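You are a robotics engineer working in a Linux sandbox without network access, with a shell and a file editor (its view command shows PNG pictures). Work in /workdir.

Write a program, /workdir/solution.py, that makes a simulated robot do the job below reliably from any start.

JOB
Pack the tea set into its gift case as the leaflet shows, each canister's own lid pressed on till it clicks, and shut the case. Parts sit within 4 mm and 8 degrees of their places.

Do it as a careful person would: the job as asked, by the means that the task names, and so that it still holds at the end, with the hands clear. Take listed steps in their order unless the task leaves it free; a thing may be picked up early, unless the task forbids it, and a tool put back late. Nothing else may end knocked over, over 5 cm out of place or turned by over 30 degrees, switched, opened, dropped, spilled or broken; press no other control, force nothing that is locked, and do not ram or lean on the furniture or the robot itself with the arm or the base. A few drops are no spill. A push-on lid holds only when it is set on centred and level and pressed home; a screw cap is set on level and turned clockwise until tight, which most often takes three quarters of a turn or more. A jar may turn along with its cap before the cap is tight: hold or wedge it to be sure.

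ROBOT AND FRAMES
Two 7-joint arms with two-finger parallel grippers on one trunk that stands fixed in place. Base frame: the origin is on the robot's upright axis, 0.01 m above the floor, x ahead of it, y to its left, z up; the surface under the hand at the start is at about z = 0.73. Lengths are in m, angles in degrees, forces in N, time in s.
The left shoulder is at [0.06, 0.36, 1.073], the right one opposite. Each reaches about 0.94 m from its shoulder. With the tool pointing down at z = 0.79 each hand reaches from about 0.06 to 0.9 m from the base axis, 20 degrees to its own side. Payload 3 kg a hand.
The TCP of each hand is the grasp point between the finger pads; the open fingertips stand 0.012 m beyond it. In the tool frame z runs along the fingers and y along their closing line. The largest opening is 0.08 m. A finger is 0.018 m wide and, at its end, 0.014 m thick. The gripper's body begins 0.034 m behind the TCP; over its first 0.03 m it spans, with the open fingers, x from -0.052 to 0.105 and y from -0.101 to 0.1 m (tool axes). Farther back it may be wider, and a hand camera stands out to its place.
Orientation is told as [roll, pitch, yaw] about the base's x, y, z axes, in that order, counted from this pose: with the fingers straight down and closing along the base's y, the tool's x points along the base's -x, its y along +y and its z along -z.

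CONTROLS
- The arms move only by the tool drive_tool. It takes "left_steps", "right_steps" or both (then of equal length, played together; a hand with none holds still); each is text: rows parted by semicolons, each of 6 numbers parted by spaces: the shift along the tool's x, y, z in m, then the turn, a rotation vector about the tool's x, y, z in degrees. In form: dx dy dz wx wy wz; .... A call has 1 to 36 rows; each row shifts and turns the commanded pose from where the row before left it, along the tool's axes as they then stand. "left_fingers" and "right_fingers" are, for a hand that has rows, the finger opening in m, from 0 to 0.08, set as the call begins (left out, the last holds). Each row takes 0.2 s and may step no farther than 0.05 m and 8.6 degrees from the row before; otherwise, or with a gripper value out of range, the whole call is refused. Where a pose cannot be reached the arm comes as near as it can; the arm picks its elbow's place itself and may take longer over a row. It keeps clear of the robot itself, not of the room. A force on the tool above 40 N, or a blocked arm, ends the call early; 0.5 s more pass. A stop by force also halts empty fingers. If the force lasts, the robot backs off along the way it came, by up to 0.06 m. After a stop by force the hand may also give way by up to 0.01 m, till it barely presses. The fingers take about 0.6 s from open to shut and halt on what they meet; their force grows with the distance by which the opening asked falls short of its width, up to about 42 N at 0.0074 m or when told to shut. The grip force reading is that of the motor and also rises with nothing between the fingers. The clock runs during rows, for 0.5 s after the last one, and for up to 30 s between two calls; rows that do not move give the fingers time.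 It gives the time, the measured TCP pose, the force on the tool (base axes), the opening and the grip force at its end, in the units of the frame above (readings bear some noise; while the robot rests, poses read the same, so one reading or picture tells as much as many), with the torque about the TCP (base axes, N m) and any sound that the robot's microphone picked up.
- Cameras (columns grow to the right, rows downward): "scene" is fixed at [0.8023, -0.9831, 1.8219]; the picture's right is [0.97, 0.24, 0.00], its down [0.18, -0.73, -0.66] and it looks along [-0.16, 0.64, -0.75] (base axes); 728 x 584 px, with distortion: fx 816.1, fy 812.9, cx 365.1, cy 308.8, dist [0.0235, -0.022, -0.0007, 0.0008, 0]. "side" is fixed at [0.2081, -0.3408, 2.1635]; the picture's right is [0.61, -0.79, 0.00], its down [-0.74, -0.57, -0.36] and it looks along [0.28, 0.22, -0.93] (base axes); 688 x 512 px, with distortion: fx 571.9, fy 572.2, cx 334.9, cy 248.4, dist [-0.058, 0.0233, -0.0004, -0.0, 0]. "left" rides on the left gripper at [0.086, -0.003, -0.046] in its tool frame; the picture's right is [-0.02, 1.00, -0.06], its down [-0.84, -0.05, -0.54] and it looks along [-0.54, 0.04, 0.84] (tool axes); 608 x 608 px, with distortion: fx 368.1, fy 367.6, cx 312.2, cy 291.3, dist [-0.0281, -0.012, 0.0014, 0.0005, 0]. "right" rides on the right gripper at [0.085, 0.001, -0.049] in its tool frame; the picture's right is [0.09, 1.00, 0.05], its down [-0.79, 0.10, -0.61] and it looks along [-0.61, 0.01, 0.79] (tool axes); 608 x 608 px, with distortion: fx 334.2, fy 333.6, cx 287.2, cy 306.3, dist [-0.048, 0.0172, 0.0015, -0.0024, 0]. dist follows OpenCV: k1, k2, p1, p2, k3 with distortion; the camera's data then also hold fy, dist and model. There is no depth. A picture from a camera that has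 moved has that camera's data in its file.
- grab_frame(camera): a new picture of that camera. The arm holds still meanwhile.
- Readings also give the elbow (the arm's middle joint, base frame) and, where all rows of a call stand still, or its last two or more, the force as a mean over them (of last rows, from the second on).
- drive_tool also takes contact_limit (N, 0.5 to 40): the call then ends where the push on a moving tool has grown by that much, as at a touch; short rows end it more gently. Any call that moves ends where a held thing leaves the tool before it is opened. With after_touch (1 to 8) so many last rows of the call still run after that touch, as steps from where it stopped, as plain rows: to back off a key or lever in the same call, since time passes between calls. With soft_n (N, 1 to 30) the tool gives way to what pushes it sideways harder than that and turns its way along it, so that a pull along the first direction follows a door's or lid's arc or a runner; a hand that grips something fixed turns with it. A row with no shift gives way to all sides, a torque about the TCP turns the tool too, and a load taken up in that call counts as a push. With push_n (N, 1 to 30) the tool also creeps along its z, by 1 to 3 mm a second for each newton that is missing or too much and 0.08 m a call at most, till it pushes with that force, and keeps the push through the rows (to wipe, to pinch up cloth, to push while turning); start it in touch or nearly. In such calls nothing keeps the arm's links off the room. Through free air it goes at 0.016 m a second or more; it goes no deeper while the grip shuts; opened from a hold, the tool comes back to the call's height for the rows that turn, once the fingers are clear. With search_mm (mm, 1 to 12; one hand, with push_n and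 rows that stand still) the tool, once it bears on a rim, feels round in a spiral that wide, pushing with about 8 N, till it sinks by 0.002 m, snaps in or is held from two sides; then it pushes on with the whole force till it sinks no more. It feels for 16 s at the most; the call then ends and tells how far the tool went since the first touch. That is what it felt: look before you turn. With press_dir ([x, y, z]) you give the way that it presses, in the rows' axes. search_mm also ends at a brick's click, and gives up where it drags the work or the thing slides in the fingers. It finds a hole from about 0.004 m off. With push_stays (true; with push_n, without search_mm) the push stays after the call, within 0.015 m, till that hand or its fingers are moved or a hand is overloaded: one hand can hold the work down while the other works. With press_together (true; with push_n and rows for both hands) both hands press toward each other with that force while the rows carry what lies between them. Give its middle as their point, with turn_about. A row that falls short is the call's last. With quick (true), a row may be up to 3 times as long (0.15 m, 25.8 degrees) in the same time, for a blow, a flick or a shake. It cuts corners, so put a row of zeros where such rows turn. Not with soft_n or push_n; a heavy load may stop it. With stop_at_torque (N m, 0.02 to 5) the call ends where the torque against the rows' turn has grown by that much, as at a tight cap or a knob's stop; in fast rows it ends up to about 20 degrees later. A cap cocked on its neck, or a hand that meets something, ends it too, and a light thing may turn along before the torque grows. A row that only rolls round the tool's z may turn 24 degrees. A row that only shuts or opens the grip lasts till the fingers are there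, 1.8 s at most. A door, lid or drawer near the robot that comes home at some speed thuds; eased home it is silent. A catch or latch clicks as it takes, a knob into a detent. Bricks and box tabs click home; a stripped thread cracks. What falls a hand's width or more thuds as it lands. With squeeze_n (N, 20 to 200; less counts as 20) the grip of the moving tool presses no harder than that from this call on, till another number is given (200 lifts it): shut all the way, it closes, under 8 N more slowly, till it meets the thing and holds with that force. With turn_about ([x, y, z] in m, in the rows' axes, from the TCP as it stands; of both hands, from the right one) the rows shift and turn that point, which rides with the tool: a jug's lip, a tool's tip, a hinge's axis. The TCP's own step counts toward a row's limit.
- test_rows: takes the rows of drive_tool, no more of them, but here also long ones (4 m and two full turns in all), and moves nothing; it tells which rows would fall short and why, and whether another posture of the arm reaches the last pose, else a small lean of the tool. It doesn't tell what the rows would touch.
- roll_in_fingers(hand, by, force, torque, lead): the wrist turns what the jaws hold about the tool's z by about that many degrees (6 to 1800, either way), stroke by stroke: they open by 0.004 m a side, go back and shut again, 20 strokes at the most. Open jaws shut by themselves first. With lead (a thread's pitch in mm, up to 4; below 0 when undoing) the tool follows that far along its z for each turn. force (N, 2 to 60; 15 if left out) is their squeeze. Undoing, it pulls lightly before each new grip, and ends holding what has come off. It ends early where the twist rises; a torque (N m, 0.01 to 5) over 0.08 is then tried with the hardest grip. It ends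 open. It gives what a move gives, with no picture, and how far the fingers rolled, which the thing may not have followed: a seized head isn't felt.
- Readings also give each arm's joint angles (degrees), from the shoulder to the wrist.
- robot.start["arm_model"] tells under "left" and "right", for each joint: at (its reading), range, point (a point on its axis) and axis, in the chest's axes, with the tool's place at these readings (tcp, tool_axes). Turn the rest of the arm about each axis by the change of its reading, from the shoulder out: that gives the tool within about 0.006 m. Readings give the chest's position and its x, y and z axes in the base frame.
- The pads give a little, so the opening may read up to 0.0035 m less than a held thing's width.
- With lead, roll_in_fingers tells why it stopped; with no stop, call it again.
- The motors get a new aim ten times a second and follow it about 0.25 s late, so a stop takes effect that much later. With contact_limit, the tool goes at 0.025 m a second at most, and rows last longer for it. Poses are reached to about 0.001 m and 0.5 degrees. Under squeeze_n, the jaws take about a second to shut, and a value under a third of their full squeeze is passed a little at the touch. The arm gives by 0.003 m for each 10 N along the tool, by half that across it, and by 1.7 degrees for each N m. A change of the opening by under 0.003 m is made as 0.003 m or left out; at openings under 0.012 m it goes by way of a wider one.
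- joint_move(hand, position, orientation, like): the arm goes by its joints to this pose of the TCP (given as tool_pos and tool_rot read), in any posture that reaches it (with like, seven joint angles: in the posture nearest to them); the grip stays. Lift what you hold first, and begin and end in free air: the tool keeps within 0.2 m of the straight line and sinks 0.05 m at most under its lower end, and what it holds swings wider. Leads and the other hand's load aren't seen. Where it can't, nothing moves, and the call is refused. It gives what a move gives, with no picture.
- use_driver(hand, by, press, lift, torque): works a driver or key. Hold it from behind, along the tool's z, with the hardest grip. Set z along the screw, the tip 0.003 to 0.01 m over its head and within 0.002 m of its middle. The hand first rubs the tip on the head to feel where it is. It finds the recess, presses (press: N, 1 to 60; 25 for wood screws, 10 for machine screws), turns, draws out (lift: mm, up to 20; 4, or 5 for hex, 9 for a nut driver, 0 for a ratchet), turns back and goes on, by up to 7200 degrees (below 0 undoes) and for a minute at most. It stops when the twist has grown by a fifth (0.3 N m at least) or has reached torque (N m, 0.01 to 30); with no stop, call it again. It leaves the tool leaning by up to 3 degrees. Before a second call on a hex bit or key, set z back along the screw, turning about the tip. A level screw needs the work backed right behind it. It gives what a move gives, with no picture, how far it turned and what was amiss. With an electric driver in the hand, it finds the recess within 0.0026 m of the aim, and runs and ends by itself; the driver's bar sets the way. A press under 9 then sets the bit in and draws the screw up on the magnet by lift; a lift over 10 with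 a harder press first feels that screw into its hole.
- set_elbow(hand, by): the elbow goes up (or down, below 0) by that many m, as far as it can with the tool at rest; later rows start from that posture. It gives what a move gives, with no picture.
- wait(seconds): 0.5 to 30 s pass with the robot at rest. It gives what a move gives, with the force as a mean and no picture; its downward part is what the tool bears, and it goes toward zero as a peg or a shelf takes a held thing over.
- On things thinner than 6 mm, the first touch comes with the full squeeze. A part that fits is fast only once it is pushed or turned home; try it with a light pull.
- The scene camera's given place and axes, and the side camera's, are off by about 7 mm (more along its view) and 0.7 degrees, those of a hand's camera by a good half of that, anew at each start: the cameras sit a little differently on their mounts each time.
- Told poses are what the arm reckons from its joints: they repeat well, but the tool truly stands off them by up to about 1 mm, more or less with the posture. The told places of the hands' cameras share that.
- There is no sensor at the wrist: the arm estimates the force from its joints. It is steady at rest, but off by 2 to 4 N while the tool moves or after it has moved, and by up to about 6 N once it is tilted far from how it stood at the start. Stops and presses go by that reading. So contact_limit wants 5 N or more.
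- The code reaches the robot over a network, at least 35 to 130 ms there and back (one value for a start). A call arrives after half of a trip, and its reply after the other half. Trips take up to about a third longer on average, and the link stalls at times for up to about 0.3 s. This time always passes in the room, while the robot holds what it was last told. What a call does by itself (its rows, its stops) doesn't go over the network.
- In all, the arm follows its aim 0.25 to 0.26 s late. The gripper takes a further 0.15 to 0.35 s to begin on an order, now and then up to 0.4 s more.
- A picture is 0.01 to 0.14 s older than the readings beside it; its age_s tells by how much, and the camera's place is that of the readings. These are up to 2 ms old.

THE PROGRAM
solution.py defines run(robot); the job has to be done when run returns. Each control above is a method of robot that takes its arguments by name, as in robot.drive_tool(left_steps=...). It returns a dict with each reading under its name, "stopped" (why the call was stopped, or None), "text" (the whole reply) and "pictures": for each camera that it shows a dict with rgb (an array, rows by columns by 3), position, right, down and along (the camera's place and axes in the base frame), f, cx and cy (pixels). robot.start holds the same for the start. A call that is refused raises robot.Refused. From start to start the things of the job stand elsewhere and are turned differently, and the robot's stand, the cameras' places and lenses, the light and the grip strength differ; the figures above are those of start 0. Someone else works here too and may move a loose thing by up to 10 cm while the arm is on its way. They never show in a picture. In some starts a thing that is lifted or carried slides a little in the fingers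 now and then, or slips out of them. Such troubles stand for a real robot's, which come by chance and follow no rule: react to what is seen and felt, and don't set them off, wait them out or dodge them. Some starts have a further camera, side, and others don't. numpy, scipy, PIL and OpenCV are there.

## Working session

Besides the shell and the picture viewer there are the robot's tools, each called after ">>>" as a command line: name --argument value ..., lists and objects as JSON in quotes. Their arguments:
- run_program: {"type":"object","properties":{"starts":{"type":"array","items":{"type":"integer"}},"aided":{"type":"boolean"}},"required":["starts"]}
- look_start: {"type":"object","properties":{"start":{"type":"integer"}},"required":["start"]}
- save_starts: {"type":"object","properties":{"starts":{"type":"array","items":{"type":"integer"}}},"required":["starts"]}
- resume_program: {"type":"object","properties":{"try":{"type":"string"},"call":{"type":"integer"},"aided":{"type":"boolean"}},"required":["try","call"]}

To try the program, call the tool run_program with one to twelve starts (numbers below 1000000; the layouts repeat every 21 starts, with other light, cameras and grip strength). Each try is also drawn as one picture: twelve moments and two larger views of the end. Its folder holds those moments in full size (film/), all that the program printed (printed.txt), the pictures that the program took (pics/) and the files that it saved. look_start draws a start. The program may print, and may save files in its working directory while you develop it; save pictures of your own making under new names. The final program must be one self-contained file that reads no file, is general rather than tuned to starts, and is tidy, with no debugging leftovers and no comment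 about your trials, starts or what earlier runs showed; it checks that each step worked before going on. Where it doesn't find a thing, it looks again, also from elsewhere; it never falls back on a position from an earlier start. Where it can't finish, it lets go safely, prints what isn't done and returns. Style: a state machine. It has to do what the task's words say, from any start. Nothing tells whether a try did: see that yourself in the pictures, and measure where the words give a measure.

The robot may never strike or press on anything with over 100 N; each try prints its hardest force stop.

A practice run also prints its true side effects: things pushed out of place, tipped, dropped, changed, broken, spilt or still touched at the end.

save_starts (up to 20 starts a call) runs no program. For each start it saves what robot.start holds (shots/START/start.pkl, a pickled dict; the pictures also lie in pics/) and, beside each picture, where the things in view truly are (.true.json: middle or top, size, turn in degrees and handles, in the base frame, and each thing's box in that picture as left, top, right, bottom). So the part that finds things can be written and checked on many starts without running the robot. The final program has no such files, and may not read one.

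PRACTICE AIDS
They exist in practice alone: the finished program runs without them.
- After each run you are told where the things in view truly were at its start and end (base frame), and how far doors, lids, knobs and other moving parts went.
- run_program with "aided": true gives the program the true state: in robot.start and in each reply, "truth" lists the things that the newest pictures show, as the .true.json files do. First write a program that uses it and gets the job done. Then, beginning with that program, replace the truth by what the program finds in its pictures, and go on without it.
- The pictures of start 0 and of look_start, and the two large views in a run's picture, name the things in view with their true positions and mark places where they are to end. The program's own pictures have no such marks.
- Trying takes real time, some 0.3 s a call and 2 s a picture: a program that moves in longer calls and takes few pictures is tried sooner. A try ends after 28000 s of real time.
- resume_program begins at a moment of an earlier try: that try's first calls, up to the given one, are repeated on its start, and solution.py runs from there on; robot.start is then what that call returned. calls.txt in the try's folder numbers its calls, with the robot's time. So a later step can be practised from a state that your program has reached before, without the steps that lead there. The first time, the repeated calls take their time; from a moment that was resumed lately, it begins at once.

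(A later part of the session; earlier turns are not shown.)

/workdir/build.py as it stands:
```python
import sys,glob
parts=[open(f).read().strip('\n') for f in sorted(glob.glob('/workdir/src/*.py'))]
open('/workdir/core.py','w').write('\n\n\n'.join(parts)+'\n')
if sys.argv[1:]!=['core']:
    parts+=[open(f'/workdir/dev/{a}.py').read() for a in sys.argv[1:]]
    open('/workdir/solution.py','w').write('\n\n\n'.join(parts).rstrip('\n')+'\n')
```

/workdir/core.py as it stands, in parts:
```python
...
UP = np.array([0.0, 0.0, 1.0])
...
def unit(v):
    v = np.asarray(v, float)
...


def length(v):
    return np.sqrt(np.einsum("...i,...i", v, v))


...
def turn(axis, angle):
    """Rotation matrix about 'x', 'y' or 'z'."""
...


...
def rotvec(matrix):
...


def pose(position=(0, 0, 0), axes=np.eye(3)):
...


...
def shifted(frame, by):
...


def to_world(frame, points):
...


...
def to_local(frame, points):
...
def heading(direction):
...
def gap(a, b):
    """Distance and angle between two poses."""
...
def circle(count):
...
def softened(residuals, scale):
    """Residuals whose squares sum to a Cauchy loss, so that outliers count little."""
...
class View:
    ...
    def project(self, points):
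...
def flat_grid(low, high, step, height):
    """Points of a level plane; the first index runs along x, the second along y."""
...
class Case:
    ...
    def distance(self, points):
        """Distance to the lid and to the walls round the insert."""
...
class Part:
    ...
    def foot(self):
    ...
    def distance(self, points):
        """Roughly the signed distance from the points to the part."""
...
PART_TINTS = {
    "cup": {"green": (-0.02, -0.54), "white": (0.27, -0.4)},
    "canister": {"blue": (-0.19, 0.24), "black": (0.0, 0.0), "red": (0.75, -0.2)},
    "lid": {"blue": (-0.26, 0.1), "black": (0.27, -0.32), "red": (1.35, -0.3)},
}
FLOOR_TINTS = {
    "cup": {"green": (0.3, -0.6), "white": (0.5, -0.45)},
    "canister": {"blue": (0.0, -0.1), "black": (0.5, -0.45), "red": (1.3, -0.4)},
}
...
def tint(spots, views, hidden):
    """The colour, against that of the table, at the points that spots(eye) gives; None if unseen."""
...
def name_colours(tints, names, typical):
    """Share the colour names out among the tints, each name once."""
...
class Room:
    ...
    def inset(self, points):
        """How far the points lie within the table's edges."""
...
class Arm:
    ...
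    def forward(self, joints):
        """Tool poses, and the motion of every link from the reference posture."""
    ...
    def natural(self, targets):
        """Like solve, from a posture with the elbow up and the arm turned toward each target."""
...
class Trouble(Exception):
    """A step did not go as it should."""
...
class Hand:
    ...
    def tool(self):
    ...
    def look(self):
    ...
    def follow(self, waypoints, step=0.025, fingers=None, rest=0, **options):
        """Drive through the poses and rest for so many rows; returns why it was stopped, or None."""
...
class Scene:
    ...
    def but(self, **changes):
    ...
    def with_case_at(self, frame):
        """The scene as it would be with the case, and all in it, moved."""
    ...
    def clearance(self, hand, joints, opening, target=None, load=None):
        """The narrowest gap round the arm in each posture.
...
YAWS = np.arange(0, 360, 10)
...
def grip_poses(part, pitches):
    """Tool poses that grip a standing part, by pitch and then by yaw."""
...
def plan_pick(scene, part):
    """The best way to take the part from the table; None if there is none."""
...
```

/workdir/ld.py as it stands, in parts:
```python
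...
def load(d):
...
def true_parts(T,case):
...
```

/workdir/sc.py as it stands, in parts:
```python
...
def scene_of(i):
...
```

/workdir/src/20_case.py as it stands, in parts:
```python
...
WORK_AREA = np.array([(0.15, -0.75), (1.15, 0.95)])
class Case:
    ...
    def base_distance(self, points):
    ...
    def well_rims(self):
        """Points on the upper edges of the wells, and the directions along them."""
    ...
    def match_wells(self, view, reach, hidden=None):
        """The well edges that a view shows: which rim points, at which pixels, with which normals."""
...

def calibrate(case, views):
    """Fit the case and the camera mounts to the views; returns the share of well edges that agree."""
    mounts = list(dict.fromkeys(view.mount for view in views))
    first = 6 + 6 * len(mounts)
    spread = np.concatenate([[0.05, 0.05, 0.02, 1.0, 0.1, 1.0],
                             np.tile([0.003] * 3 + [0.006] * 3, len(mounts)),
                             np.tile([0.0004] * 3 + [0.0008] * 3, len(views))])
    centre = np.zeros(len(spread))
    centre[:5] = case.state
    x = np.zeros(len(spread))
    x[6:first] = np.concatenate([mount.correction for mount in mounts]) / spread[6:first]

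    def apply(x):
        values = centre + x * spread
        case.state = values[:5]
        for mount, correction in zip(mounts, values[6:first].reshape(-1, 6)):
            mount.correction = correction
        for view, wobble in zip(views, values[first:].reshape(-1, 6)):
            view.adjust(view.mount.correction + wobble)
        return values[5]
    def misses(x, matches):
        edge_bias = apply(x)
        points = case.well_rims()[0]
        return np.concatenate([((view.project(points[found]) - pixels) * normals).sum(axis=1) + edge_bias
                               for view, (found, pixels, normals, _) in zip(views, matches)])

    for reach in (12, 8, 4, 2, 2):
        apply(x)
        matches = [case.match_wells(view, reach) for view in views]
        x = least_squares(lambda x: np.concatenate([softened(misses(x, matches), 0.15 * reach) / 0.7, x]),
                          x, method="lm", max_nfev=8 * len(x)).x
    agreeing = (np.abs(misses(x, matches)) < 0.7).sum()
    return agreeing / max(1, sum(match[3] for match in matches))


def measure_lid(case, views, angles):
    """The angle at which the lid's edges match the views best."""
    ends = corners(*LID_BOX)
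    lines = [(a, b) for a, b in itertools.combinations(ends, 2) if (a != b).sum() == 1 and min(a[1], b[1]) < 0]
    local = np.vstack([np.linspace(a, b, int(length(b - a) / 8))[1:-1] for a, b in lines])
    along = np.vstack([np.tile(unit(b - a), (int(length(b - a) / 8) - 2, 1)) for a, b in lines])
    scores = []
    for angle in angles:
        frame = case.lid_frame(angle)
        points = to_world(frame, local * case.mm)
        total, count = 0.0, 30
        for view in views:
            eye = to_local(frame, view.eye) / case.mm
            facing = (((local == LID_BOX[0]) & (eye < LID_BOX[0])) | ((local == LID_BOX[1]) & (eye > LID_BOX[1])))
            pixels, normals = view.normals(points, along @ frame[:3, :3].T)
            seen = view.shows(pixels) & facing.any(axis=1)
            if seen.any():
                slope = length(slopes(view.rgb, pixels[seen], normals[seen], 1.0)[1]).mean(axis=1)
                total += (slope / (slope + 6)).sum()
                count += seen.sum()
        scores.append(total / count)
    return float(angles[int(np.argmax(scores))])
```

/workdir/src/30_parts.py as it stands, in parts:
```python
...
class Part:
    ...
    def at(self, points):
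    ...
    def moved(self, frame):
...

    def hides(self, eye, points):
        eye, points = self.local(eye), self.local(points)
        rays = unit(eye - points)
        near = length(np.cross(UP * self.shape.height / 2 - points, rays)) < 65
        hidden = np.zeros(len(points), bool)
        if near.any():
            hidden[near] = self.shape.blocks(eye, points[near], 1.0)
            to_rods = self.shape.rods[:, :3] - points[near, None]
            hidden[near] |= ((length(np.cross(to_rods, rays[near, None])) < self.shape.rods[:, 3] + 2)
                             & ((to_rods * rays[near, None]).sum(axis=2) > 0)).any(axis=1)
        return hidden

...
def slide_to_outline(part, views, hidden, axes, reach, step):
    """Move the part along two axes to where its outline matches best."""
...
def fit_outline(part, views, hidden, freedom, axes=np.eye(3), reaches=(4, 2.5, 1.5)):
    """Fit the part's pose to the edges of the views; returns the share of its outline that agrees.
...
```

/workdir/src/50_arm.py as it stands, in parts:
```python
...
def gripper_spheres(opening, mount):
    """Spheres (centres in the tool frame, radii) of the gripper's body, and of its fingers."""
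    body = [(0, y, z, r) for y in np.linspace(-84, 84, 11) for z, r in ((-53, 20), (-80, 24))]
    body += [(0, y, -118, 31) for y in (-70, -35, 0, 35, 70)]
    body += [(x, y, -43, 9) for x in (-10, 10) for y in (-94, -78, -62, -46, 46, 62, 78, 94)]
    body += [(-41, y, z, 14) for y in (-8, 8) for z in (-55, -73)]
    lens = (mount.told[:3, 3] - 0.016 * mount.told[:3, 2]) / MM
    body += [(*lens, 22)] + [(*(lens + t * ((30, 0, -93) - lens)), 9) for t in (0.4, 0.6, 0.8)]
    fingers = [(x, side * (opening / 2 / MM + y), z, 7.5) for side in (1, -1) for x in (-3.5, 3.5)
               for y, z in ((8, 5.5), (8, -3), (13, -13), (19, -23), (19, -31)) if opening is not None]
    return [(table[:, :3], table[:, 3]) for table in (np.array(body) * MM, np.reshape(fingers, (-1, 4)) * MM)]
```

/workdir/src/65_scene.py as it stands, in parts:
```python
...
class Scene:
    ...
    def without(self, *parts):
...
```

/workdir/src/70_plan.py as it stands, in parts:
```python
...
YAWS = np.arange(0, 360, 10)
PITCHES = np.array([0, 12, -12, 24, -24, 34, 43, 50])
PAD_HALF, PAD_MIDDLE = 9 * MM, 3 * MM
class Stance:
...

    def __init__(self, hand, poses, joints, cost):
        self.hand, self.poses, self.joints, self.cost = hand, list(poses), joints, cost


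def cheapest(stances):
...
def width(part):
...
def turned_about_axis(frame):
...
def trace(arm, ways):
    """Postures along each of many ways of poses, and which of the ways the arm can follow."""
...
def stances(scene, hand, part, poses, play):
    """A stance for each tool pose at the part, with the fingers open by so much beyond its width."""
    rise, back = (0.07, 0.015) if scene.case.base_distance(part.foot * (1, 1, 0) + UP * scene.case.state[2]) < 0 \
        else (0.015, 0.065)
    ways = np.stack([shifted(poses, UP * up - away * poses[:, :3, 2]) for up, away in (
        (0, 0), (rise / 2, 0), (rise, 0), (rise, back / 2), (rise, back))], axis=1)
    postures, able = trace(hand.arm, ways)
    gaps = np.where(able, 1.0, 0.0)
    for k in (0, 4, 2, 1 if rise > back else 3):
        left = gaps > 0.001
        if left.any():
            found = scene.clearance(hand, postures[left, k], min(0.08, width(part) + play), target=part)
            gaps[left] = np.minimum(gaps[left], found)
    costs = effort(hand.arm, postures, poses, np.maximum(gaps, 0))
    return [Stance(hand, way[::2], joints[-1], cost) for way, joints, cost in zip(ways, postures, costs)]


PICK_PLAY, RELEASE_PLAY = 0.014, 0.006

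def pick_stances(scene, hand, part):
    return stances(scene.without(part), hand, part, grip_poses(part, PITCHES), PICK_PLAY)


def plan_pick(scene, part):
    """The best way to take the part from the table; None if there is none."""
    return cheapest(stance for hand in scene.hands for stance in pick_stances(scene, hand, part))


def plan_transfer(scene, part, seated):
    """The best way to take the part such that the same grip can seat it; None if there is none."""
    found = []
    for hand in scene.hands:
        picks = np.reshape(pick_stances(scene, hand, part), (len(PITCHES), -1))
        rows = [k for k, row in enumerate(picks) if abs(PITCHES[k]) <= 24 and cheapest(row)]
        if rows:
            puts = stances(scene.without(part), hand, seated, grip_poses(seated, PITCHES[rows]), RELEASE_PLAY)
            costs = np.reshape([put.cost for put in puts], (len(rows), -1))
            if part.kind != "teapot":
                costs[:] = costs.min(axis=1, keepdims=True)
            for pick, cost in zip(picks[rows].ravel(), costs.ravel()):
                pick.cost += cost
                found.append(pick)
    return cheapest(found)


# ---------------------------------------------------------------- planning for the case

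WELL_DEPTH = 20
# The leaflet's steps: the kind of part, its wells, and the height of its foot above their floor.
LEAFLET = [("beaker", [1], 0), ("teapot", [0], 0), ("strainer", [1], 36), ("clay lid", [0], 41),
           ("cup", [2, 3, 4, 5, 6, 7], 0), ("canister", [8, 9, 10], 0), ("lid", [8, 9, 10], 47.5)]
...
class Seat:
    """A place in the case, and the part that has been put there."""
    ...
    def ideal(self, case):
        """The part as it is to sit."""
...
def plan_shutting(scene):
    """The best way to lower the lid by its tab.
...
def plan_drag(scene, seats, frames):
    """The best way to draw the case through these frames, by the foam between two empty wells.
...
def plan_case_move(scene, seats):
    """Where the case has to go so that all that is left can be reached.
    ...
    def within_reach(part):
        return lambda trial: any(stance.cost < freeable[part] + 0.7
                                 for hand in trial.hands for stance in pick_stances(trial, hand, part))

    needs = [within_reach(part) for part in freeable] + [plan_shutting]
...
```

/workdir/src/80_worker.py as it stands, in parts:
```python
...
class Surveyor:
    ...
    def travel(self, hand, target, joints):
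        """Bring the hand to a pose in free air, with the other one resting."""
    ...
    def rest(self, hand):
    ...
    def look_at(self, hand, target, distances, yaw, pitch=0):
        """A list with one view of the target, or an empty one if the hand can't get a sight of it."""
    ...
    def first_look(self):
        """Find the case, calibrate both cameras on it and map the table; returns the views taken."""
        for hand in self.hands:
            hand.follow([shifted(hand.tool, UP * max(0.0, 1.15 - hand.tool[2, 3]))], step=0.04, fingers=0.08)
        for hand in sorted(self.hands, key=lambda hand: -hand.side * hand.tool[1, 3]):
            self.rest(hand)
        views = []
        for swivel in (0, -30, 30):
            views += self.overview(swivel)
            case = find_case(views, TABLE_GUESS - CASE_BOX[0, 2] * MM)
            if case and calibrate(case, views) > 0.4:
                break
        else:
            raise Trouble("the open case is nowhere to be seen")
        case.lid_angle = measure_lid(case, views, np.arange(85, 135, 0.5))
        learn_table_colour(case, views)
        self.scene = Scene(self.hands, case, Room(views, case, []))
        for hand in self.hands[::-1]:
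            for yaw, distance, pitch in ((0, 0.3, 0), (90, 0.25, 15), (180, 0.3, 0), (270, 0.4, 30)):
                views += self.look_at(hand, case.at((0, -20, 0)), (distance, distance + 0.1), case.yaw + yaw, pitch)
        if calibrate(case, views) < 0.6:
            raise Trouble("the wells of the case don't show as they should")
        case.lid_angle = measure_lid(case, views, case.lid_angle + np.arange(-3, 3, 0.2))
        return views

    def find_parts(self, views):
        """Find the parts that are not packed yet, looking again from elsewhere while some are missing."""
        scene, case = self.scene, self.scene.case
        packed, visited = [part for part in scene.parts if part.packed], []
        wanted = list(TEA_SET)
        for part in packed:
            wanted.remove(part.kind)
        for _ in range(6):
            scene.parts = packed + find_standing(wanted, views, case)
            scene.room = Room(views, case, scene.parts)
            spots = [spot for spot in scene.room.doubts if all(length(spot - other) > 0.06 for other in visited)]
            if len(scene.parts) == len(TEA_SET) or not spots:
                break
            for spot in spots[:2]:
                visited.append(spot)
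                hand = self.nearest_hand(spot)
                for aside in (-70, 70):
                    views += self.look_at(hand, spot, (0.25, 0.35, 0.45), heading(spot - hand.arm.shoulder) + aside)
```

```bash
cd /workdir && rm -f view/*; cat > t1.py <<'E'
from sc import *
FL=[];TT={}
for i in range(20):
    s=scene_of(i); T=[t for t in s.truth if 'case' not in t['name']]; tp=true_parts(T,s.case); err=[]; bad=[]
    for kind,ty in PART_TINTS.items():
        P=[p for p in s.parts if p.kind==kind]
        for p,c in zip(P,name_colours([p.tint for p in P],list(ty)*(len(P)//len(ty)),ty)): p.colour=c
    for t,tt in zip(tp,T):
        p=min(s.parts,key=lambda p:length(p.foot-t.foot)); err.append(length((p.foot-t.foot)[:2])*1e3)
        if p.kind!=t.kind or (p.colour and p.colour not in tt['name']): bad.append((tt['name'],str(p)))
        if p.kind=='teapot': y=gap(p.frame,t.frame)[1]
    print(i,'err %.1f max %.1f yaw %.1f dz %.1f minscore %.2f lid %.1f'%(np.mean(err),max(err),y,(s.case.table-np.mean([t['foot_top_z'][0] for t in T]))*1e3,min(p.score for p in s.parts),s.case.lid_angle),s.room.half.round(3),len(s.room.strays),bad)
    FL.append([f if f is not None else [np.nan]*2 for f in s.floors])
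FL=np.array(FL); print(np.nanmean(FL,0).round(2).tolist(),np.nanstd(FL-FL[:,3:4],0).round(2).tolist(),np.isnan(FL).sum())
E
python3 t1.py; (python3 feas.py 0 1 2 3 4 5 6 7 8 9 > f1.txt & python3 feas.py 10 11 12 13 14 15 16 17 18 19 > f2.txt; wait); cat f1.txt f2.txt; python3 mont.py view/a.png 5 1 view/f*.png
```

```text
0 err 0.4 max 0.7 yaw 0.2 dz -0.2 minscore 0.52 lid 101.5 [0.433 0.623] 0 []
1 err 0.6 max 1.3 yaw 0.1 dz 1.0 minscore 0.47 lid 101.5 [0.425 0.621] 0 []
2 err 0.7 max 1.4 yaw 0.1 dz -0.1 minscore 0.51 lid 101.7 [0.426 0.621] 0 []
3 err 0.9 max 1.5 yaw 1.0 dz -0.5 minscore 0.52 lid 102.0 [0.426 0.623] 0 []
4 err 0.8 max 1.1 yaw 0.0 dz -1.0 minscore 0.55 lid 101.3 [0.436 0.623] 0 []
5 err 0.5 max 0.8 yaw 0.5 dz -0.5 minscore 0.43 lid 101.7 [0.425 0.623] 0 []
6 err 0.6 max 1.1 yaw 0.9 dz 0.2 minscore 0.54 lid 101.4 [0.426 0.621] 0 []
7 err 0.6 max 1.0 yaw 0.0 dz -0.2 minscore 0.49 lid 101.9 [0.424 0.621] 0 []
8 err 0.8 max 1.5 yaw 0.2 dz -1.2 minscore 0.56 lid 101.8 [0.425 0.623] 0 []
9 err 1.2 max 1.9 yaw 0.1 dz -1.9 minscore 0.51 lid 101.7 [0.425 0.623] 0 []
10 err 0.7 max 1.1 yaw 0.4 dz 0.1 minscore 0.53 lid 101.7 [0.429 0.622] 0 []
11 err 0.7 max 1.2 yaw 0.0 dz 2.3 minscore 0.48 lid 102.0 [0.424 0.622] 0 []
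12 err 0.5 max 0.8 yaw 0.4 dz 0.0 minscore 0.52 lid 101.9 [0.424 0.621] 0 []
13 err 0.6 max 1.3 yaw 0.3 dz 0.3 minscore 0.50 lid 101.7 [0.425 0.623] 1 []
14 err 0.5 max 0.9 yaw 0.6 dz 0.0 minscore 0.53 lid 101.8 [0.428 0.623] 0 []
15 err 0.4 max 0.8 yaw 0.1 dz -0.5 minscore 0.51 lid 101.7 [0.427 0.624] 0 []
16 err 0.7 max 1.5 yaw 0.3 dz -0.3 minscore 0.45 lid 101.7 [0.425 0.623] 0 []
17 err 1.1 max 2.0 yaw 0.5 dz 0.5 minscore 0.51 lid 101.7 [0.426 0.622] 0 []
18 err 0.8 max 1.6 yaw 0.1 dz 0.1 minscore 0.50 lid 101.7 [0.426 0.623] 0 []
19 err 0.6 max 1.1 yaw 0.1 dz 0.4 minscore 0.53 lid 101.8 [0.429 0.623] 0 []
[[0.5600000023841858, -0.41999998688697815], [0.5600000023841858, -0.4099999964237213], [0.30000001192092896, -0.3499999940395355], [0.3100000023841858, -0.3499999940395355], [0.3100000023841858, -0.3499999940395355], [0.05999999865889549, -0.49000000953674316], [0.07000000029802322, -0.49000000953674316], [0.07000000029802322, -0.49000000953674316], [1.2000000476837158, -0.3700000047683716], [0.30000001192092896, -0.30000001192092896], [0.009999999776482582, 0.07999999821186066]] [[0.03999999910593033, 0.07000000029802322], [0.05000000074505806, 0.07000000029802322], [0.0, 0.009999999776482582], [0.0, 0.0], [0.009999999776482582, 0.0], [0.019999999552965164, 0.029999999329447746], [0.019999999552965164, 0.029999999329447746], [0.019999999552965164, 0.029999999329447746], [0.07000000029802322, 0.23000000417232513], [0.009999999776482582, 0.009999999776482582], [0.03999999910593033, 0.07000000029802322]] 0
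0: stuck 3 never [] seats 0 shut True move [-0.16  0.08] 0 clear 1 10s
1: stuck 0 never [] seats 0 shut True 4s
2: stuck 1 never [] seats 7 shut False move [-0.28 -0.12] 0 clear 5 11s
3: stuck 2 never [] seats 0 shut True move [-0.04  0.04] -105 clear 0 8s
4: stuck 0 never [] seats 10 shut True move [-0.  0.] 75 clear 1 9s
5: stuck 3 never [] seats 0 shut True move [-0.16  0.  ] 105 clear 2 15s
6: stuck 1 never [] seats 4 shut True move [-0.08  0.08] 15 clear 1 6s
7: stuck 2 never [] seats 0 shut True move [-0.   -0.12] -15 clear 4 10s
8: stuck 2 never [] seats 0 shut True move [-0.04  0.  ] -75 clear 2 9s
9: stuck 2 never [('canister', [0.94, -0.21])] seats 5 shut True move [-0.04  0.08] 30 clear 1 7s
10: stuck 0 never [] seats 9 shut False move [-0.16  0.  ] -15 clear 4 7s
11: stuck 1 never [] seats 0 shut True move [-0.04  0.04] 15 clear 1 7s
12: stuck 1 never [] seats 16 shut False move [-0.16 -0.08] 90 clear 4 10s
13: stuck 3 never [] seats 0 shut True move [-0.04 -0.12] -90 clear 3 18s
14: stuck 2 never [] seats 0 shut True move [ 0.04 -0.04] 60 clear 0 7s
15: stuck 2 never [] seats 0 shut True move [-0.12  0.2 ] -45 clear 3 11s
16: stuck 2 never [] seats 0 shut True move [-0.16  0.08] -60 clear 2 11s
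17: stuck 2 never [] seats 5 shut True move [-0.2   0.12] 30 clear 3 12s
18: stuck 2 never [] seats 0 shut True move [-0.08  0.16] 30 clear 4 8s
19: stuck 2 never [] seats 0 shut True move [-0.04  0.16] 15 clear 3 10s
```

View /workdir/view/a.png

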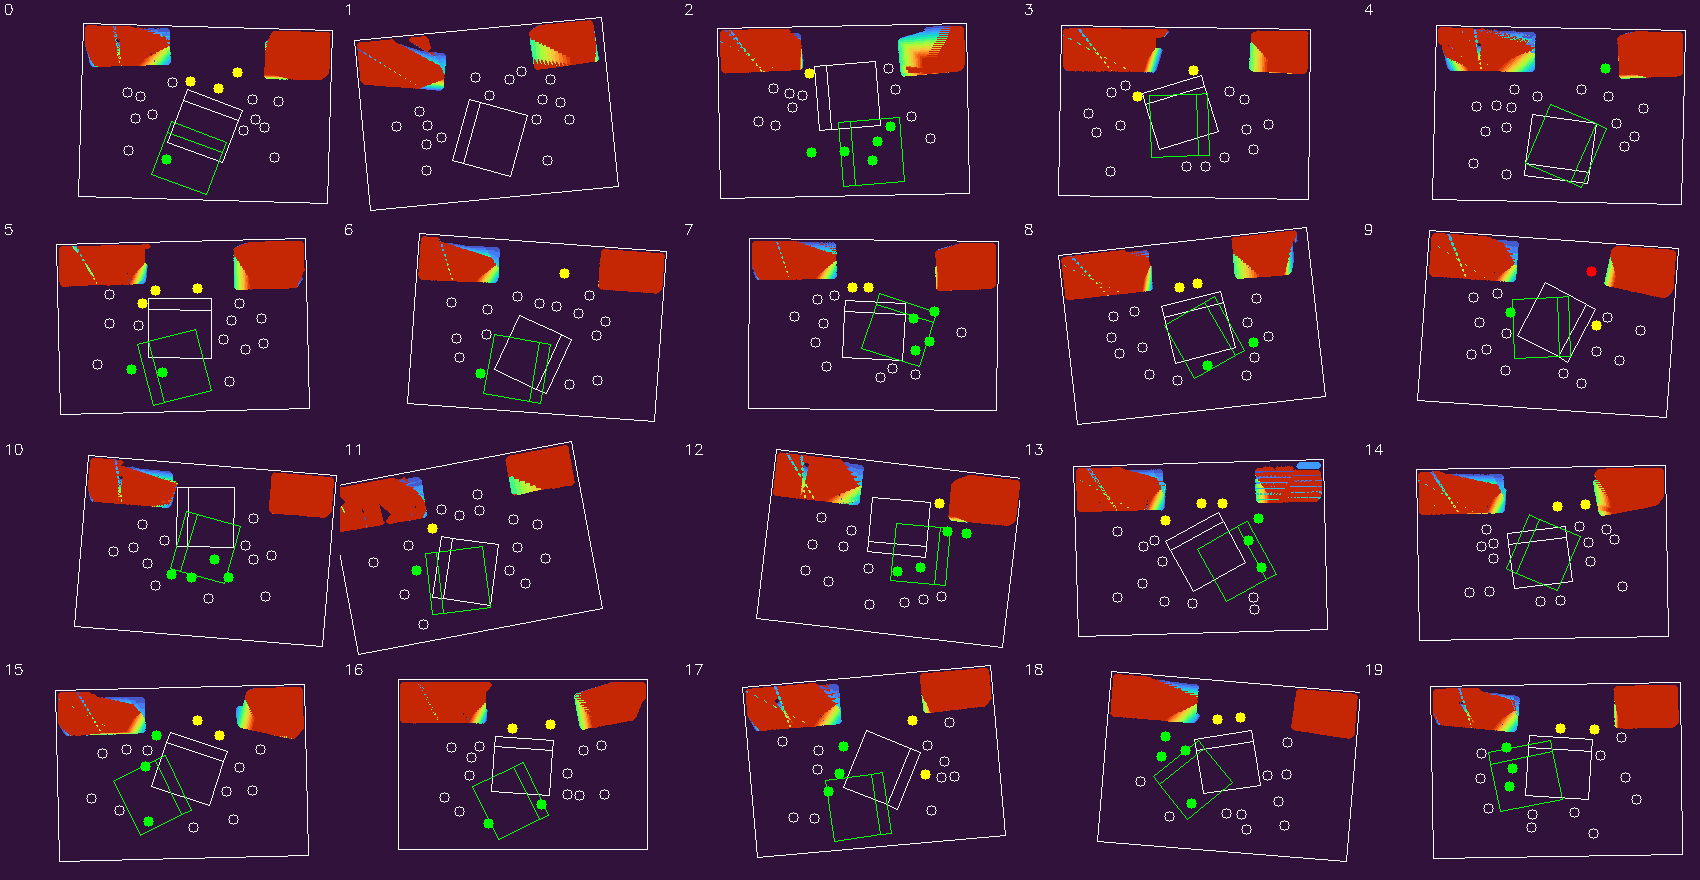

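```bash
cd /workdir
python3 - <<'E'
s=open('/workdir/src/40_search.py').read()
s=s.replace('''{"green": (0.3, -0.6), "white": (0.5, -0.45)}''','''{"green": (0.07, -0.49), "white": (0.31, -0.35)}''').replace('''{"blue": (0.0, -0.1), "black": (0.5, -0.45), "red": (1.3, -0.4)}''','''{"blue": (0.0, 0.08), "black": (0.3, -0.3), "red": (1.2, -0.37)}''')
open('/workdir/src/40_search.py','w').write(s)
E
python3 build.py core; cat > t1.py <<'E'
from sc import *
import core
s=scene_of(9); p=max(s.parts,key=lambda p:p.foot[0]); h=s.hands[1]; away=s.but(parts=[]).with_case_at(shifted(s.case.frame,(5,0,0)))
print(p.foot,length((p.foot-h.arm.shoulder)[:2]),heading(p.foot-h.arm.shoulder),p.mm)
for pitch in (24,34,43,50,58):
    P=grip_poses(p,np.array([pitch]))[12:27]; q,ok=h.arm.natural(P); err=length(h.arm.forward(q)[0][:,:3,3]-P[:,:3,3])
    print(pitch,' '.join('%d:%d/%d'%(y,np.degrees(j[3]),c*1e3) for y,j,c,e in zip(YAWS[12:27],q,away.clearance(h,q,.056,target=p),err) if e<.002))
print([(x,[round(away.room.distance(p.foot+np.array([[x,y,.06]]))[0]*1e3) for y in (0,-.05,-.1)]) for x in (0,-.04,-.08,-.12)])
for i in range(20):
    s=scene_of(i); away=s.but(parts=[]).with_case_at(shifted(s.case.frame,(5,0,0)))
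    print(i,[(p.kind,round(x.cost,1)) for p in s.parts if p.foot[0]>.72 for x in [plan_pick(away,p)] if x and x.cost>2.5],end=' ')
E
python3 t1.py | sed 's/np.float64//g'
```

```text
[ 0.9383 -0.2098  0.7332] 0.8909362331284482 9.701339420728045 0.0009917498130682344
24 
34 
43 170:37/-23 180:40/-22 190:41/-30 200:40/-29 210:36/-30
50 160:35/-15 170:42/-18 180:43/-24 190:43/-26 200:43/-29 210:42/-29 220:34/-44
58 160:40/-10 170:43/-18 180:40/-24 190:38/-22 200:41/-29 210:43/-31 220:39/-38
[(0, [73, 24, 2]), (-0.04, [64, 17, 2]), (-0.08, [66, 24, 4]), (-0.12, [87, 55, 42])]
0 [] 1 [] 2 [] 3 [] 4 [] 5 [] 6 [] 7 [] 8 [] 9 [] 10 [] 11 [] 12 [('lid', (2.9))] 13 [] 14 [] 15 [('cup', (2.5))] 16 [] 17 [] 18 [('beaker', (3.0))] 19 [] 
```

```bash
cd /workdir && python3 - <<'E'
s=open('/workdir/src/50_arm.py').read()
s=s.replace("    body = [(0, y, z, r) for y in np.linspace(-84, 84, 11) for z, r in ((-53, 20), (-80, 24))]","    body = [(0, y, z, r) for z, r in ((-53, 20), (-80, 24)) for y in np.linspace(r - 103, 103 - r, 11)]")
open('/workdir/src/50_arm.py','w').write(s)

s=open('/workdir/src/20_case.py').read()
s=s.replace('''    spread = np.concatenate([[0.05, 0.05, 0.02, 1.0, 0.1, 1.0],
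                             np.tile([0.003] * 3 + [0.006] * 3, len(mounts)),
''','''    spread = np.concatenate([[0.05, 0.05, 0.02, 1.0, 0.1, 1.0],
                             np.tile([0.003] * 3 + [0.006] * 3, len(mounts)),
''').replace('''    centre[:5] = case.state
    x = np.zeros(len(spread))
    x[6:first] = np.concatenate([mount.correction for mount in mounts]) / spread[6:first]
''','''    centre[:5] = case.state
    centre[6:first] = np.concatenate([mount.correction for mount in mounts])
    x = np.zeros(len(spread))
''').replace("def calibrate(case, views):","def calibrate(case, views, hidden=None):").replace("case.match_wells(view, reach) for","case.match_wells(view, reach, hidden) for")
s=s.replace('''def measure_lid(''','''def refit_case(case, view, hidden):
    """The case's frame as one close view shows it; None if the wells are not near where they were."""
    spread = np.array([0.003, 0.003, 0.0006, 0.015, 0])
    trial = copy.copy(case)

    def misses(x):
        trial.state = case.state + x * spread
        return ((view.project(trial.well_rims()[0][found]) - pixels) * normals).sum(axis=1) + x[4]

    x = np.zeros(5)
    for reach in (12, 5, 2.5):
        found, pixels, normals, expected = trial.match_wells(view, reach, hidden)
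        if expected < 30:
            return case.frame
        x = least_squares(lambda x: np.concatenate([softened(misses(x), 0.25 * reach) / 1.2, x]), x, method="lm").x
        agreeing = (np.abs(misses(x)) < 1.2).sum()
    return trial.frame if agreeing > 0.4 * expected else None


def measure_lid(''')
open('/workdir/src/20_case.py','w').write(s)

s=open('/workdir/src/65_scene.py').read()
s=s.replace('''    def hides(self''','''    def move_case(self, frame):
        motion = frame @ np.linalg.inv(self.case.frame)
        self.case = self.case.moved(frame)
        for part in self.parts:
            if part.packed:
                part.frame = motion @ part.frame

    def hides(self''')
open('/workdir/src/65_scene.py','w').write(s)

s=open('/workdir/src/70_plan.py').read()
s=s.replace("PITCHES = np.array([0, 12, -12, 24, -24, 34, 43, 50])","PITCHES = np.array([0, 12, -12, 24, -24, 34, 43, 50, 57])")
s=s.replace('''    def __init__(self, hand, poses, joints, cost):
        self.hand, self.poses, self.joints, self.cost = hand, list(poses), joints, cost
''','''    def __init__(self, hand, poses, joints, cost, opening=None):
        self.hand, self.poses, self.joints, self.cost, self.opening = hand, list(poses), joints, cost, opening
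''')
s=s.replace('''    postures, able = trace(hand.arm, ways)
    gaps = np.where(able, 1.0, 0.0)
    for k in (0, 4''','''    opening = min(0.08, width(part) + play)
    postures, able = trace(hand.arm, ways)
    gaps = np.where(able, 1.0, 0.0)
    for k in (0, 4''').replace("min(0.08, width(part) + play), target=part)","opening, target=part)").replace("joints[-1], cost) for way","joints[-1], cost, opening) for way")
a=s.index('def pick_stances'); b=s.index('def plan_transfer')
s=s[:a]+'''def plan_pick(scene, part):
    """The best way to take the part from where it is; None if there is none.

    Far out and close to other things, the hand may stand to one side, so that a finger draws the part in.
    """
    found = []
    for hand in scene.hands:
        poses = grip_poses(part, PITCHES)
        found += stances(scene.without(part), hand, part, poses, PICK_PLAY)
        if length((part.foot - hand.arm.shoulder)[:2]) > 0.8 and scene.room.distance(part.foot[None]) < 0.12:
            for aside in np.array([-1, -0.5, 0.5, 1]) * min(0.02, 0.037 - width(part) / 2):
                for stance in stances(scene.without(part), hand, part, poses @ pose((0, aside, 0)), 0.08):
                    stance.cost += 100 * abs(aside)
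                    found.append(stance)
    return cheapest(found)


'''+s[b:]
s=s.replace('''        picks = np.reshape(pick_stances(scene, hand, part), (len(PITCHES), -1))
        rows = [k for k, row in enumerate(picks) if abs(PITCHES[k]) <= 24 and cheapest(row)]
''','''        picks = stances(scene.without(part), hand, part, grip_poses(part, PITCHES[:5]), PICK_PLAY)
        picks = np.reshape(picks, (-1, len(YAWS)))
        rows = [k for k, row in enumerate(picks) if cheapest(row)]
''')
s=s.replace('''        return lambda trial: any(stance.cost < freeable[part] + 0.7
                                 for hand in trial.hands for stance in pick_stances(trial, hand, part))
''','''        return lambda trial: any(stance and stance.cost < freeable[part] + 0.7 for stance in [plan_pick(trial, part)])
''')
s=s.replace('''

# ---------------------------------------------------------------- planning for the case''','''

def plan_put(scene, hand, placed, turnable=True):
    """The best way to bring the part that the hand holds to this place; None if there is none."""
    frames = turned_about_axis(placed.frame) if turnable else placed.frame[None]
    return cheapest(stances(scene, hand, placed, frames @ np.linalg.inv(hand.load.frame), RELEASE_PLAY))


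def spare_spots(scene, hand, track):
    """Roomy places on the table for what the hand holds, off the case's track, the best first."""
    spots = flat_grid(*WORK_AREA, 0.015, scene.case.table).reshape(-1, 3)
    reach = length((spots - hand.arm.shoulder)[:, :2])
    spots = spots[(scene.room.inset(spots) > 0.07) & (reach > 0.33) & (reach < 0.76)]
    cases = [scene.case.moved(frame) for frame in (scene.case.frame, *track)]
    span = hand.load.shape.span * hand.load.mm
    to_case = np.min([np.minimum(case.base_distance(spots), case.distance(spots + 0.05 * UP)) for case in cases], axis=0)
    to_lid = np.min([case.distance(spots + z * UP) for case in (cases[0], cases[-1]) for z in (0.1, 0.2, 0.28)], axis=0)
    to_room, to_any = scene.room.distance(spots), scene.distance(spots + 0.01 * UP)
    shoulders = np.array([length((spots - each.arm.shoulder)[:, :2]) for each in scene.hands])
    costs = (8 * np.maximum(0, 0.16 - to_lid) + 4 * np.maximum(0, 0.15 - to_room)
             + 12 * np.maximum(0, span + 0.06 - to_any) + 0.5 * length(spots - hand.tool[:3, 3])
             + np.clip(shoulders.max(axis=0) - 0.72, 0, 0.1) * 2)
    costs[(to_case < span + 0.035) | (to_any < span + 0.022) | (shoulders.min(axis=0) < 0.3)] = np.inf
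    while np.isfinite(costs.min(initial=np.inf)):
        spot = spots[costs.argmin()]
        costs[length(spots - spot) < 0.05] = np.inf
        yield spot


# ---------------------------------------------------------------- planning for the case''')
open('/workdir/src/70_plan.py','w').write(s)

s=open('/workdir/src/80_worker.py').read()
a=s.index("        for hand in self.hands[::-1]:"); b=s.index("    def find_parts")
s=s[:a]+'''        return self.study_case(views, 0.3)

    def study_case(self, views, distance):
        """Add views of the case from all sides, and fit the case and the cameras' mounts to them all."""
        case = copy.copy(self.scene.case)
        for hand in sorted(self.hands, key=lambda hand: -gap(hand.tool, hand.rest_pose)[0]):
            for yaw, farther, pitch in ((0, 0, 0), (90, -0.04, 15), (180, 0, 0), (270, 0.1, 30)):
                distances = distance + farther + np.array([0, 0.06, 0.12])
                views = views + self.look_at(hand, case.at((0, -20, 0)), distances, case.yaw + yaw, pitch)
        if calibrate(case, views, self.scene.hides) < 0.5:
            raise Trouble("the wells of the case don't show as they should")
        case.lid_angle = measure_lid(case, views, case.lid_angle + np.arange(-3, 3, 0.2))
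        self.scene.move_case(case.frame)
        self.scene.case = case
        for part in self.scene.parts:
            part.mm = case.mm
        return views

'''+s[b:]
open('/workdir/src/80_worker.py','w').write(s)
E
cat > src/85_handler.py <<'E'
# ---------------------------------------------------------------- handling

GRIP_FORCE = 30
TOUCH = 7


class Handler(Surveyor):
    """The single actions on the parts and on the case; each raises Trouble if it did not work."""

    def sight(self, part, view, reach=0.006):
        """Fit a resting part to a close view."""
        hidden = self.scene.without(part).hides
        if not part.packed:
            part.frame = shifted(part.frame, UP * (self.scene.case.table - part.foot[2]))
        slide_to_outline(part, [view], hidden, np.eye(3), reach, 0.001)
        freedom = [0.002, 0.002, 0.0004, 0, 0, 3 * (part.kind == "teapot")]
        if fit_outline(part, [view], hidden, freedom) < 0.4:
            raise Trouble(f"the {part} is not where it was")

    def sight_case(self, view, held=()):
        frame = refit_case(self.scene.case, view, self.scene.but(parts=[*self.scene.parts, *held]).hides)
        if frame is None:
            raise Trouble("the case is not where it was")
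        self.scene.move_case(frame)

    def feel_load(self, hand):
        if abs(hand.opening + 0.0015 - width(hand.load)) > 0.006:
            raise Trouble(f"the {hand.load} is not in the fingers as it should be")

    def sight_load(self, hand):
        """See how the part sits in the fingers; returns the view and the part as it stands in the room."""
        self.feel_load(hand)
        view = hand.look()
        part = hand.load.moved(view.tool @ hand.load.frame)
        freedom = [0.002, 0.0003, 0.001, 0.3, 1.5, 2 * (part.kind == "teapot")]
        if fit_outline(part, [view], nothing_hides, freedom, view.tool[:3, :3], (8, 4, 2)) < 0.2:
            raise Trouble(f"the {part} can't be made out in the fingers")
        hand.load.frame = np.linalg.inv(view.tool) @ part.frame
        return view, part

    def approach(self, hand, poses, opening):
        stopped = hand.follow(poses, step=0.005, fingers=opening, contact_limit=TOUCH + 2)
        if stopped or gap(hand.tool, poses[-1])[0] > 0.003:
            hand.follow(poses[:1])
            raise Trouble(f"the {hand.name} hand did not get to its grip: {stopped or 'out of reach'}")

    def pick(self, part, stance):
        hand = stance.hand
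        self.travel(hand, stance.poses[-1], stance.joints)
        before = part.frame
        self.sight(part, hand.look())
        poses = shifted(stance.poses, part.foot - before[:3, 3])
        self.approach(hand, poses[::-1], stance.opening)
        hand.follow([], fingers=0, rest=1, squeeze_n=GRIP_FORCE)
        hand.load = part.moved(np.linalg.inv(hand.tool) @ part.frame)
        hand.load.frame[1, 3] = 0
        self.feel_load(hand)
        self.scene.parts.remove(part)
        hand.follow(poses[1:], step=0.015)
        self.sight_load(hand)

    def let_go(self, hand, stance):
        """Open the fingers and draw back; returns the part as it was left."""
        part, hand.load = hand.load.moved(hand.tool @ hand.load.frame), None
        self.scene.parts.append(part)
        hand.follow([], fingers=stance.opening, rest=2)
        hand.follow(shifted(stance.poses[1:], (hand.tool - stance.poses[0])[:3, 3] * (1, 1, 0)), step=0.02)
        return part

    def set_down(self, stance):
        hand = stance.hand
        planned = stance.poses[0] @ hand.load.frame
        self.travel(hand, stance.poses[-1], stance.joints)
        self.sight_load(hand)
        target = planned @ np.linalg.inv(hand.load.frame)
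        hand.follow([shifted(target, 0.015 * UP)], step=0.015)
        hand.follow([shifted(target, -0.0015 * UP)], step=0.0025, contact_limit=TOUCH)
        part = self.let_go(hand, stance)
        part.frame = planned
        self.sight(part, hand.look())

    def line_up(self, hand, seat, under):
        """Look at the held part and at its seat; returns the tool pose in which it is seated."""
        view, part = self.sight_load(hand)
        self.sight_case(view, [part])
        goal = seat.ideal(self.scene.case).frame
        if under:
            hidden = self.scene.but(parts=[*self.scene.without(under).parts, part]).hides
            fit_outline(under, [view], hidden, [0.001, 0.001, 0.0003, 0, 0, 0])
            goal[:2, 3] = under.foot[:2]
        if part.kind != "teapot":
            goal[:3, :3] = turn("z", heading(part.frame[:, 0]))
        return goal @ np.linalg.inv(hand.load.frame)

    def insert(self, stance, seat, under):
        hand = stance.hand
        self.travel(hand, stance.poses[-1], stance.joints)
        target = self.line_up(hand, seat, under)
        hand.follow([shifted(target, 0.07 * UP), shifted(target, 0.032 * UP)], step=0.015)
        target = self.line_up(hand, seat, under)
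        hand.follow([shifted(target, 0.027 * UP), shifted(target, -0.003 * UP)], step=0.0025, contact_limit=TOUCH)
        note("depth", (hand.tool - target)[:3, 3] * 1e3, hand.force)
        if seat.kind == "lid":
            hand.follow([], rest=10, push_n=28, press_dir=(-UP @ hand.tool[:3, :3]).tolist())
            note("pressed", (hand.tool - target)[:3, 3] * 1e3, hand.force, self.link.readings["text"])
        part = self.let_go(hand, stance)
        part.packed, seat.part = True, part
        view = hand.look()
        self.sight_case(view)
        fit_outline(part, [view], self.scene.without(part).hides, [0.002, 0.002, 0.002, 2, 2, 2 * (part.kind == "teapot")])
        note("sits", to_local(seat.ideal(self.scene.case).frame, part.foot) * 1e3, part.tilt)

    def drag_case(self, stance):
        hand = stance.hand
        self.travel(hand, stance.poses[-1], stance.joints)
        before = self.scene.case.frame
        self.sight_case(hand.look())
        poses = self.scene.case.frame @ np.linalg.inv(before) @ np.array(stance.poses[::-1])
        self.approach(hand, poses[:2], 0.04)
        hand.follow([], fingers=0, rest=1, squeeze_n=200)
        held = np.linalg.inv(hand.tool) @ self.scene.case.frame
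        stopped = hand.follow(poses[2:-1], step=0.01) if hand.opening > 0.012 else "nothing between the fingers"
        self.scene.move_case(hand.tool @ held)
        hand.follow([], fingers=0.04, rest=2)
        hand.follow([shifted(hand.tool, 0.06 * UP)], step=0.015)
        if stopped:
            raise Trouble(f"the case did not slide: {stopped}")
E
cat > src/90_packer.py <<'E'
# ---------------------------------------------------------------- the job

class Packer(Handler):
    """The state machine: each state does one step and returns the next state."""

    def __init__(self, robot):
        super().__init__(robot)
        self.seats = [Seat(kind, well, height) for kind, wells, height in LEAFLET for well in wells]
        self.track, self.in_the_way = (), []

    def run(self):
        state = self.survey
        while state:
            state = state()

    def survey(self):
        views = self.first_look()
        self.find_parts(views)
        scene, case = self.scene, self.scene.case
        for kind, typical in FLOOR_TINTS.items():
            seats = [seat for seat in self.seats if seat.kind == kind]
            tints = [tint(lambda eye: case.at(seat.spot + 8 * circle(12)),
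                          [view for view in views if unit(view.eye - case.at(seat.spot))[2] > 0.85], case.behind_lid)
                     for seat in seats]
            for seat, colour in zip(seats, name_colours(tints, list(typical) * (len(seats) // len(typical)), typical)):
                for other in self.seats:
                    if other.well == seat.well:
                        other.colour = colour
        for kind, typical in PART_TINTS.items():
            parts = [part for part in scene.parts if part.kind == kind and not part.packed]
            tints = [tint(part.colour_spots, views, scene.without(part).hides) for part in parts]
            names = [seat.colour for seat in self.seats if seat.kind == kind and not seat.part]
            for part, colour in zip(parts, name_colours(tints, names, typical)):
                part.colour = colour
        return self.plan_room

    def seat_for(self, part):
        return next(seat for seat in self.seats if not seat.part and (seat.kind, seat.colour) == (part.kind, part.colour))

    def plan_room(self):
        plan = plan_case_move(self.scene, self.seats)
        if plan is None:
            self.study_case([], 0.2)
            return self.fetch
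        self.track, self.in_the_way = plan
        return self.clear_track

    def clear_track(self):
        if not self.in_the_way:
            return self.move_case
        options = [(plan_pick(self.scene, part), part) for part in self.in_the_way]
        stance, part = min(options, key=lambda option: option[0].cost if option[0] else np.inf)
        self.pick(part, stance)
        self.in_the_way.remove(part)
        return self.set_aside

    def move_case(self):
        self.drag_case(plan_drag(self.scene, self.seats, self.track))
        self.track = ()
        self.study_case([], 0.2)
        return self.fetch

    def fetch(self):
        seat = next((seat for seat in self.seats if not seat.part), None)
        if seat is None:
            return self.shut
        parts = [part for part in self.scene.parts if not part.packed and self.seat_for(part) is seat]
        options = []
        for part in parts:
            direct, any_way = plan_transfer(self.scene, part, seat.ideal(self.scene.case)), plan_pick(self.scene, part)
            if direct:
                options.append((direct.cost, part, direct, self.pack))
            if any_way:
                options.append((any_way.cost + 4, part, any_way, self.set_aside))
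        _, part, stance, following = min(options, key=lambda option: option[0])
        self.pick(part, stance)
        return following

    def set_aside(self):
        hand = next(hand for hand in self.hands if hand.load)
        later = self.scene.with_case_at(self.track[-1]) if len(self.track) else self.scene
        seated, options = self.seat_for(hand.load).ideal(later.case), []
        for spot in itertools.islice(spare_spots(self.scene, hand, self.track), 15):
            placed = hand.load.moved(pose(spot))
            stance = plan_put(self.scene, hand, placed)
            onward = stance and plan_transfer(later.without(*self.in_the_way), placed, seated)
            if stance:
                stance.cost += 0.1 * len(options) + (onward.cost if onward else 10)
                options.append(stance)
                if cheapest(options).cost < 3.5 + 0.3 * len(options):
                    break
        self.set_down(cheapest(options))
        return self.clear_track if len(self.track) else self.fetch

    def pack(self):
        hand = next(hand for hand in self.hands if hand.load)
        seat = self.seat_for(hand.load)
        stance = plan_put(self.scene, hand, seat.ideal(self.scene.case), seat.kind != "teapot")
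        if stance is None:
            return self.set_aside
        self.insert(stance, seat, next((other.part for other in self.seats if other.well == seat.well), None))
        return self.fetch

    def shut(self):
        stance = plan_shutting(self.scene)
        hand, poses = stance.hand, stance.poses[::-1]
        self.travel(hand, poses[0], stance.joints)
        hand.follow([], fingers=0.07, rest=1)
        self.approach(hand, poses[:2], 0.07)
        hand.follow([], fingers=0, rest=1, squeeze_n=20)
        hand.follow(poses[2:-2], step=0.012)
        hand.follow(poses[-2:-1], step=0.004)
        hand.follow([], fingers=0.07, rest=2)
        hand.follow(poses[-1:])
        self.rest(hand)


def run(robot):
    Packer(robot).run()
E
cat >> src/30_parts.py <<'E'


def nothing_hides(_, points):
    return np.zeros(len(points), bool)
E
cat > dev/log.py <<'E'
import sys as _sys, time as _t
np.set_printoptions(precision=1,suppress=True,linewidth=200)
_F=open('out.txt','w'); _W=[None]
def note(*a):
    w=_W[0]; n=getattr(w.link.robot,'n',0) if w else 0
    print(n,*[round(float(x),2) if isinstance(x,(float,np.floating)) else x for x in a],file=_F,flush=True)
def _wrap(cls,name,before=None,after=None):
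    f=getattr(cls,name) if cls else globals()[name]
    def g(*a,**k):
        c=before(*a,**k) if before else None
        r=f(*a,**k)
        if after: after(r,c,_sys._getframe(1).f_code.co_name,*a,**k)
        return r
    g.__name__=name
    setattr(cls,name,g) if cls else globals().__setitem__(name,g)
_wrap(Surveyor,'__init__',after=lambda r,c,fr,s,*a:_W.__setitem__(0,s))
for _n,_f in list(vars(Packer).items()):
    if callable(_f) and _f.__code__.co_argcount==1 and _n!='run':
        _wrap(Packer,_n,before=lambda s,_n=_n:note('==',_n,'t=%.0f cpu=%.0f'%(s.link.readings['time'],_t.process_time())))
def _st(st): return '%s lean %.0f cost %.1f'%(st.hand.name,np.degrees(np.arcsin(st.poses[0][2,0])),st.cost)
_wrap(Handler,'pick',before=lambda s,p,st:note('PICK',p,p.foot*1e3,_st(st)))
_wrap(Handler,'insert',before=lambda s,st,*a:note('INSERT',_st(st)))
_wrap(Handler,'set_down',before=lambda s,st,*a:note('SETDOWN',st.poses[0][:3,3]*1e3,_st(st)))
def _fo(r,c,fr,p,views,hid,free,axes=np.eye(3),*a,**k):
    if fr not in('standing_candidates','turn_teapot','<listcomp>','<genexpr>') and not fr.startswith('_'): note(' fit',fr,p,r,(p.at(UP*p.shape.height*.7)-to_world(c,UP*p.shape.height*.7*p.mm))@axes*1e3,np.degrees(rotvec(p.frame[:3,:3]@c[:3,:3].T))@axes)
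_wrap(None,'fit_outline',before=lambda p,*a,**k:p.frame,after=_fo)
_wrap(None,'refit_case',after=lambda r,c,fr,case,*a:note(' case',None if r is None else (r-case.frame)[:3,3]*1e3,None if r is None else gap(r,case.frame)[1]))
_wrap(None,'calibrate',before=lambda case,*a:case.state.copy(),after=lambda r,c,fr,case,views,*a:note(' calib',len(views),r,case.state*1e3,(case.state-c)*1e3,[h.mount.correction*1e3 for h in _W[0].hands]))
def _call(r,c,fr,s,control,**k):
    R=s.readings
    if r or R.get('heard'): note(' !',control,'stopped:',r,'heard:',R.get('heard'))
    if 'squeeze_n' in k: note(' grip',[R[h+'_opening']*1e3 for h in('left','right') if h+'_steps' in k][0])
_wrap(Link,'call',after=_call)
_ti=Trouble.__init__
Trouble.__init__=lambda s,*a:(note('TROUBLE',*a),_ti(s,*a))[1]
E
python3 build.py log rec; python3 feas.py 9
```

```text
9: stuck 2 never [('canister', [0.94, -0.21])] seats 5 shut True move [-0.04  0.08] 30 clear 1 8s
```

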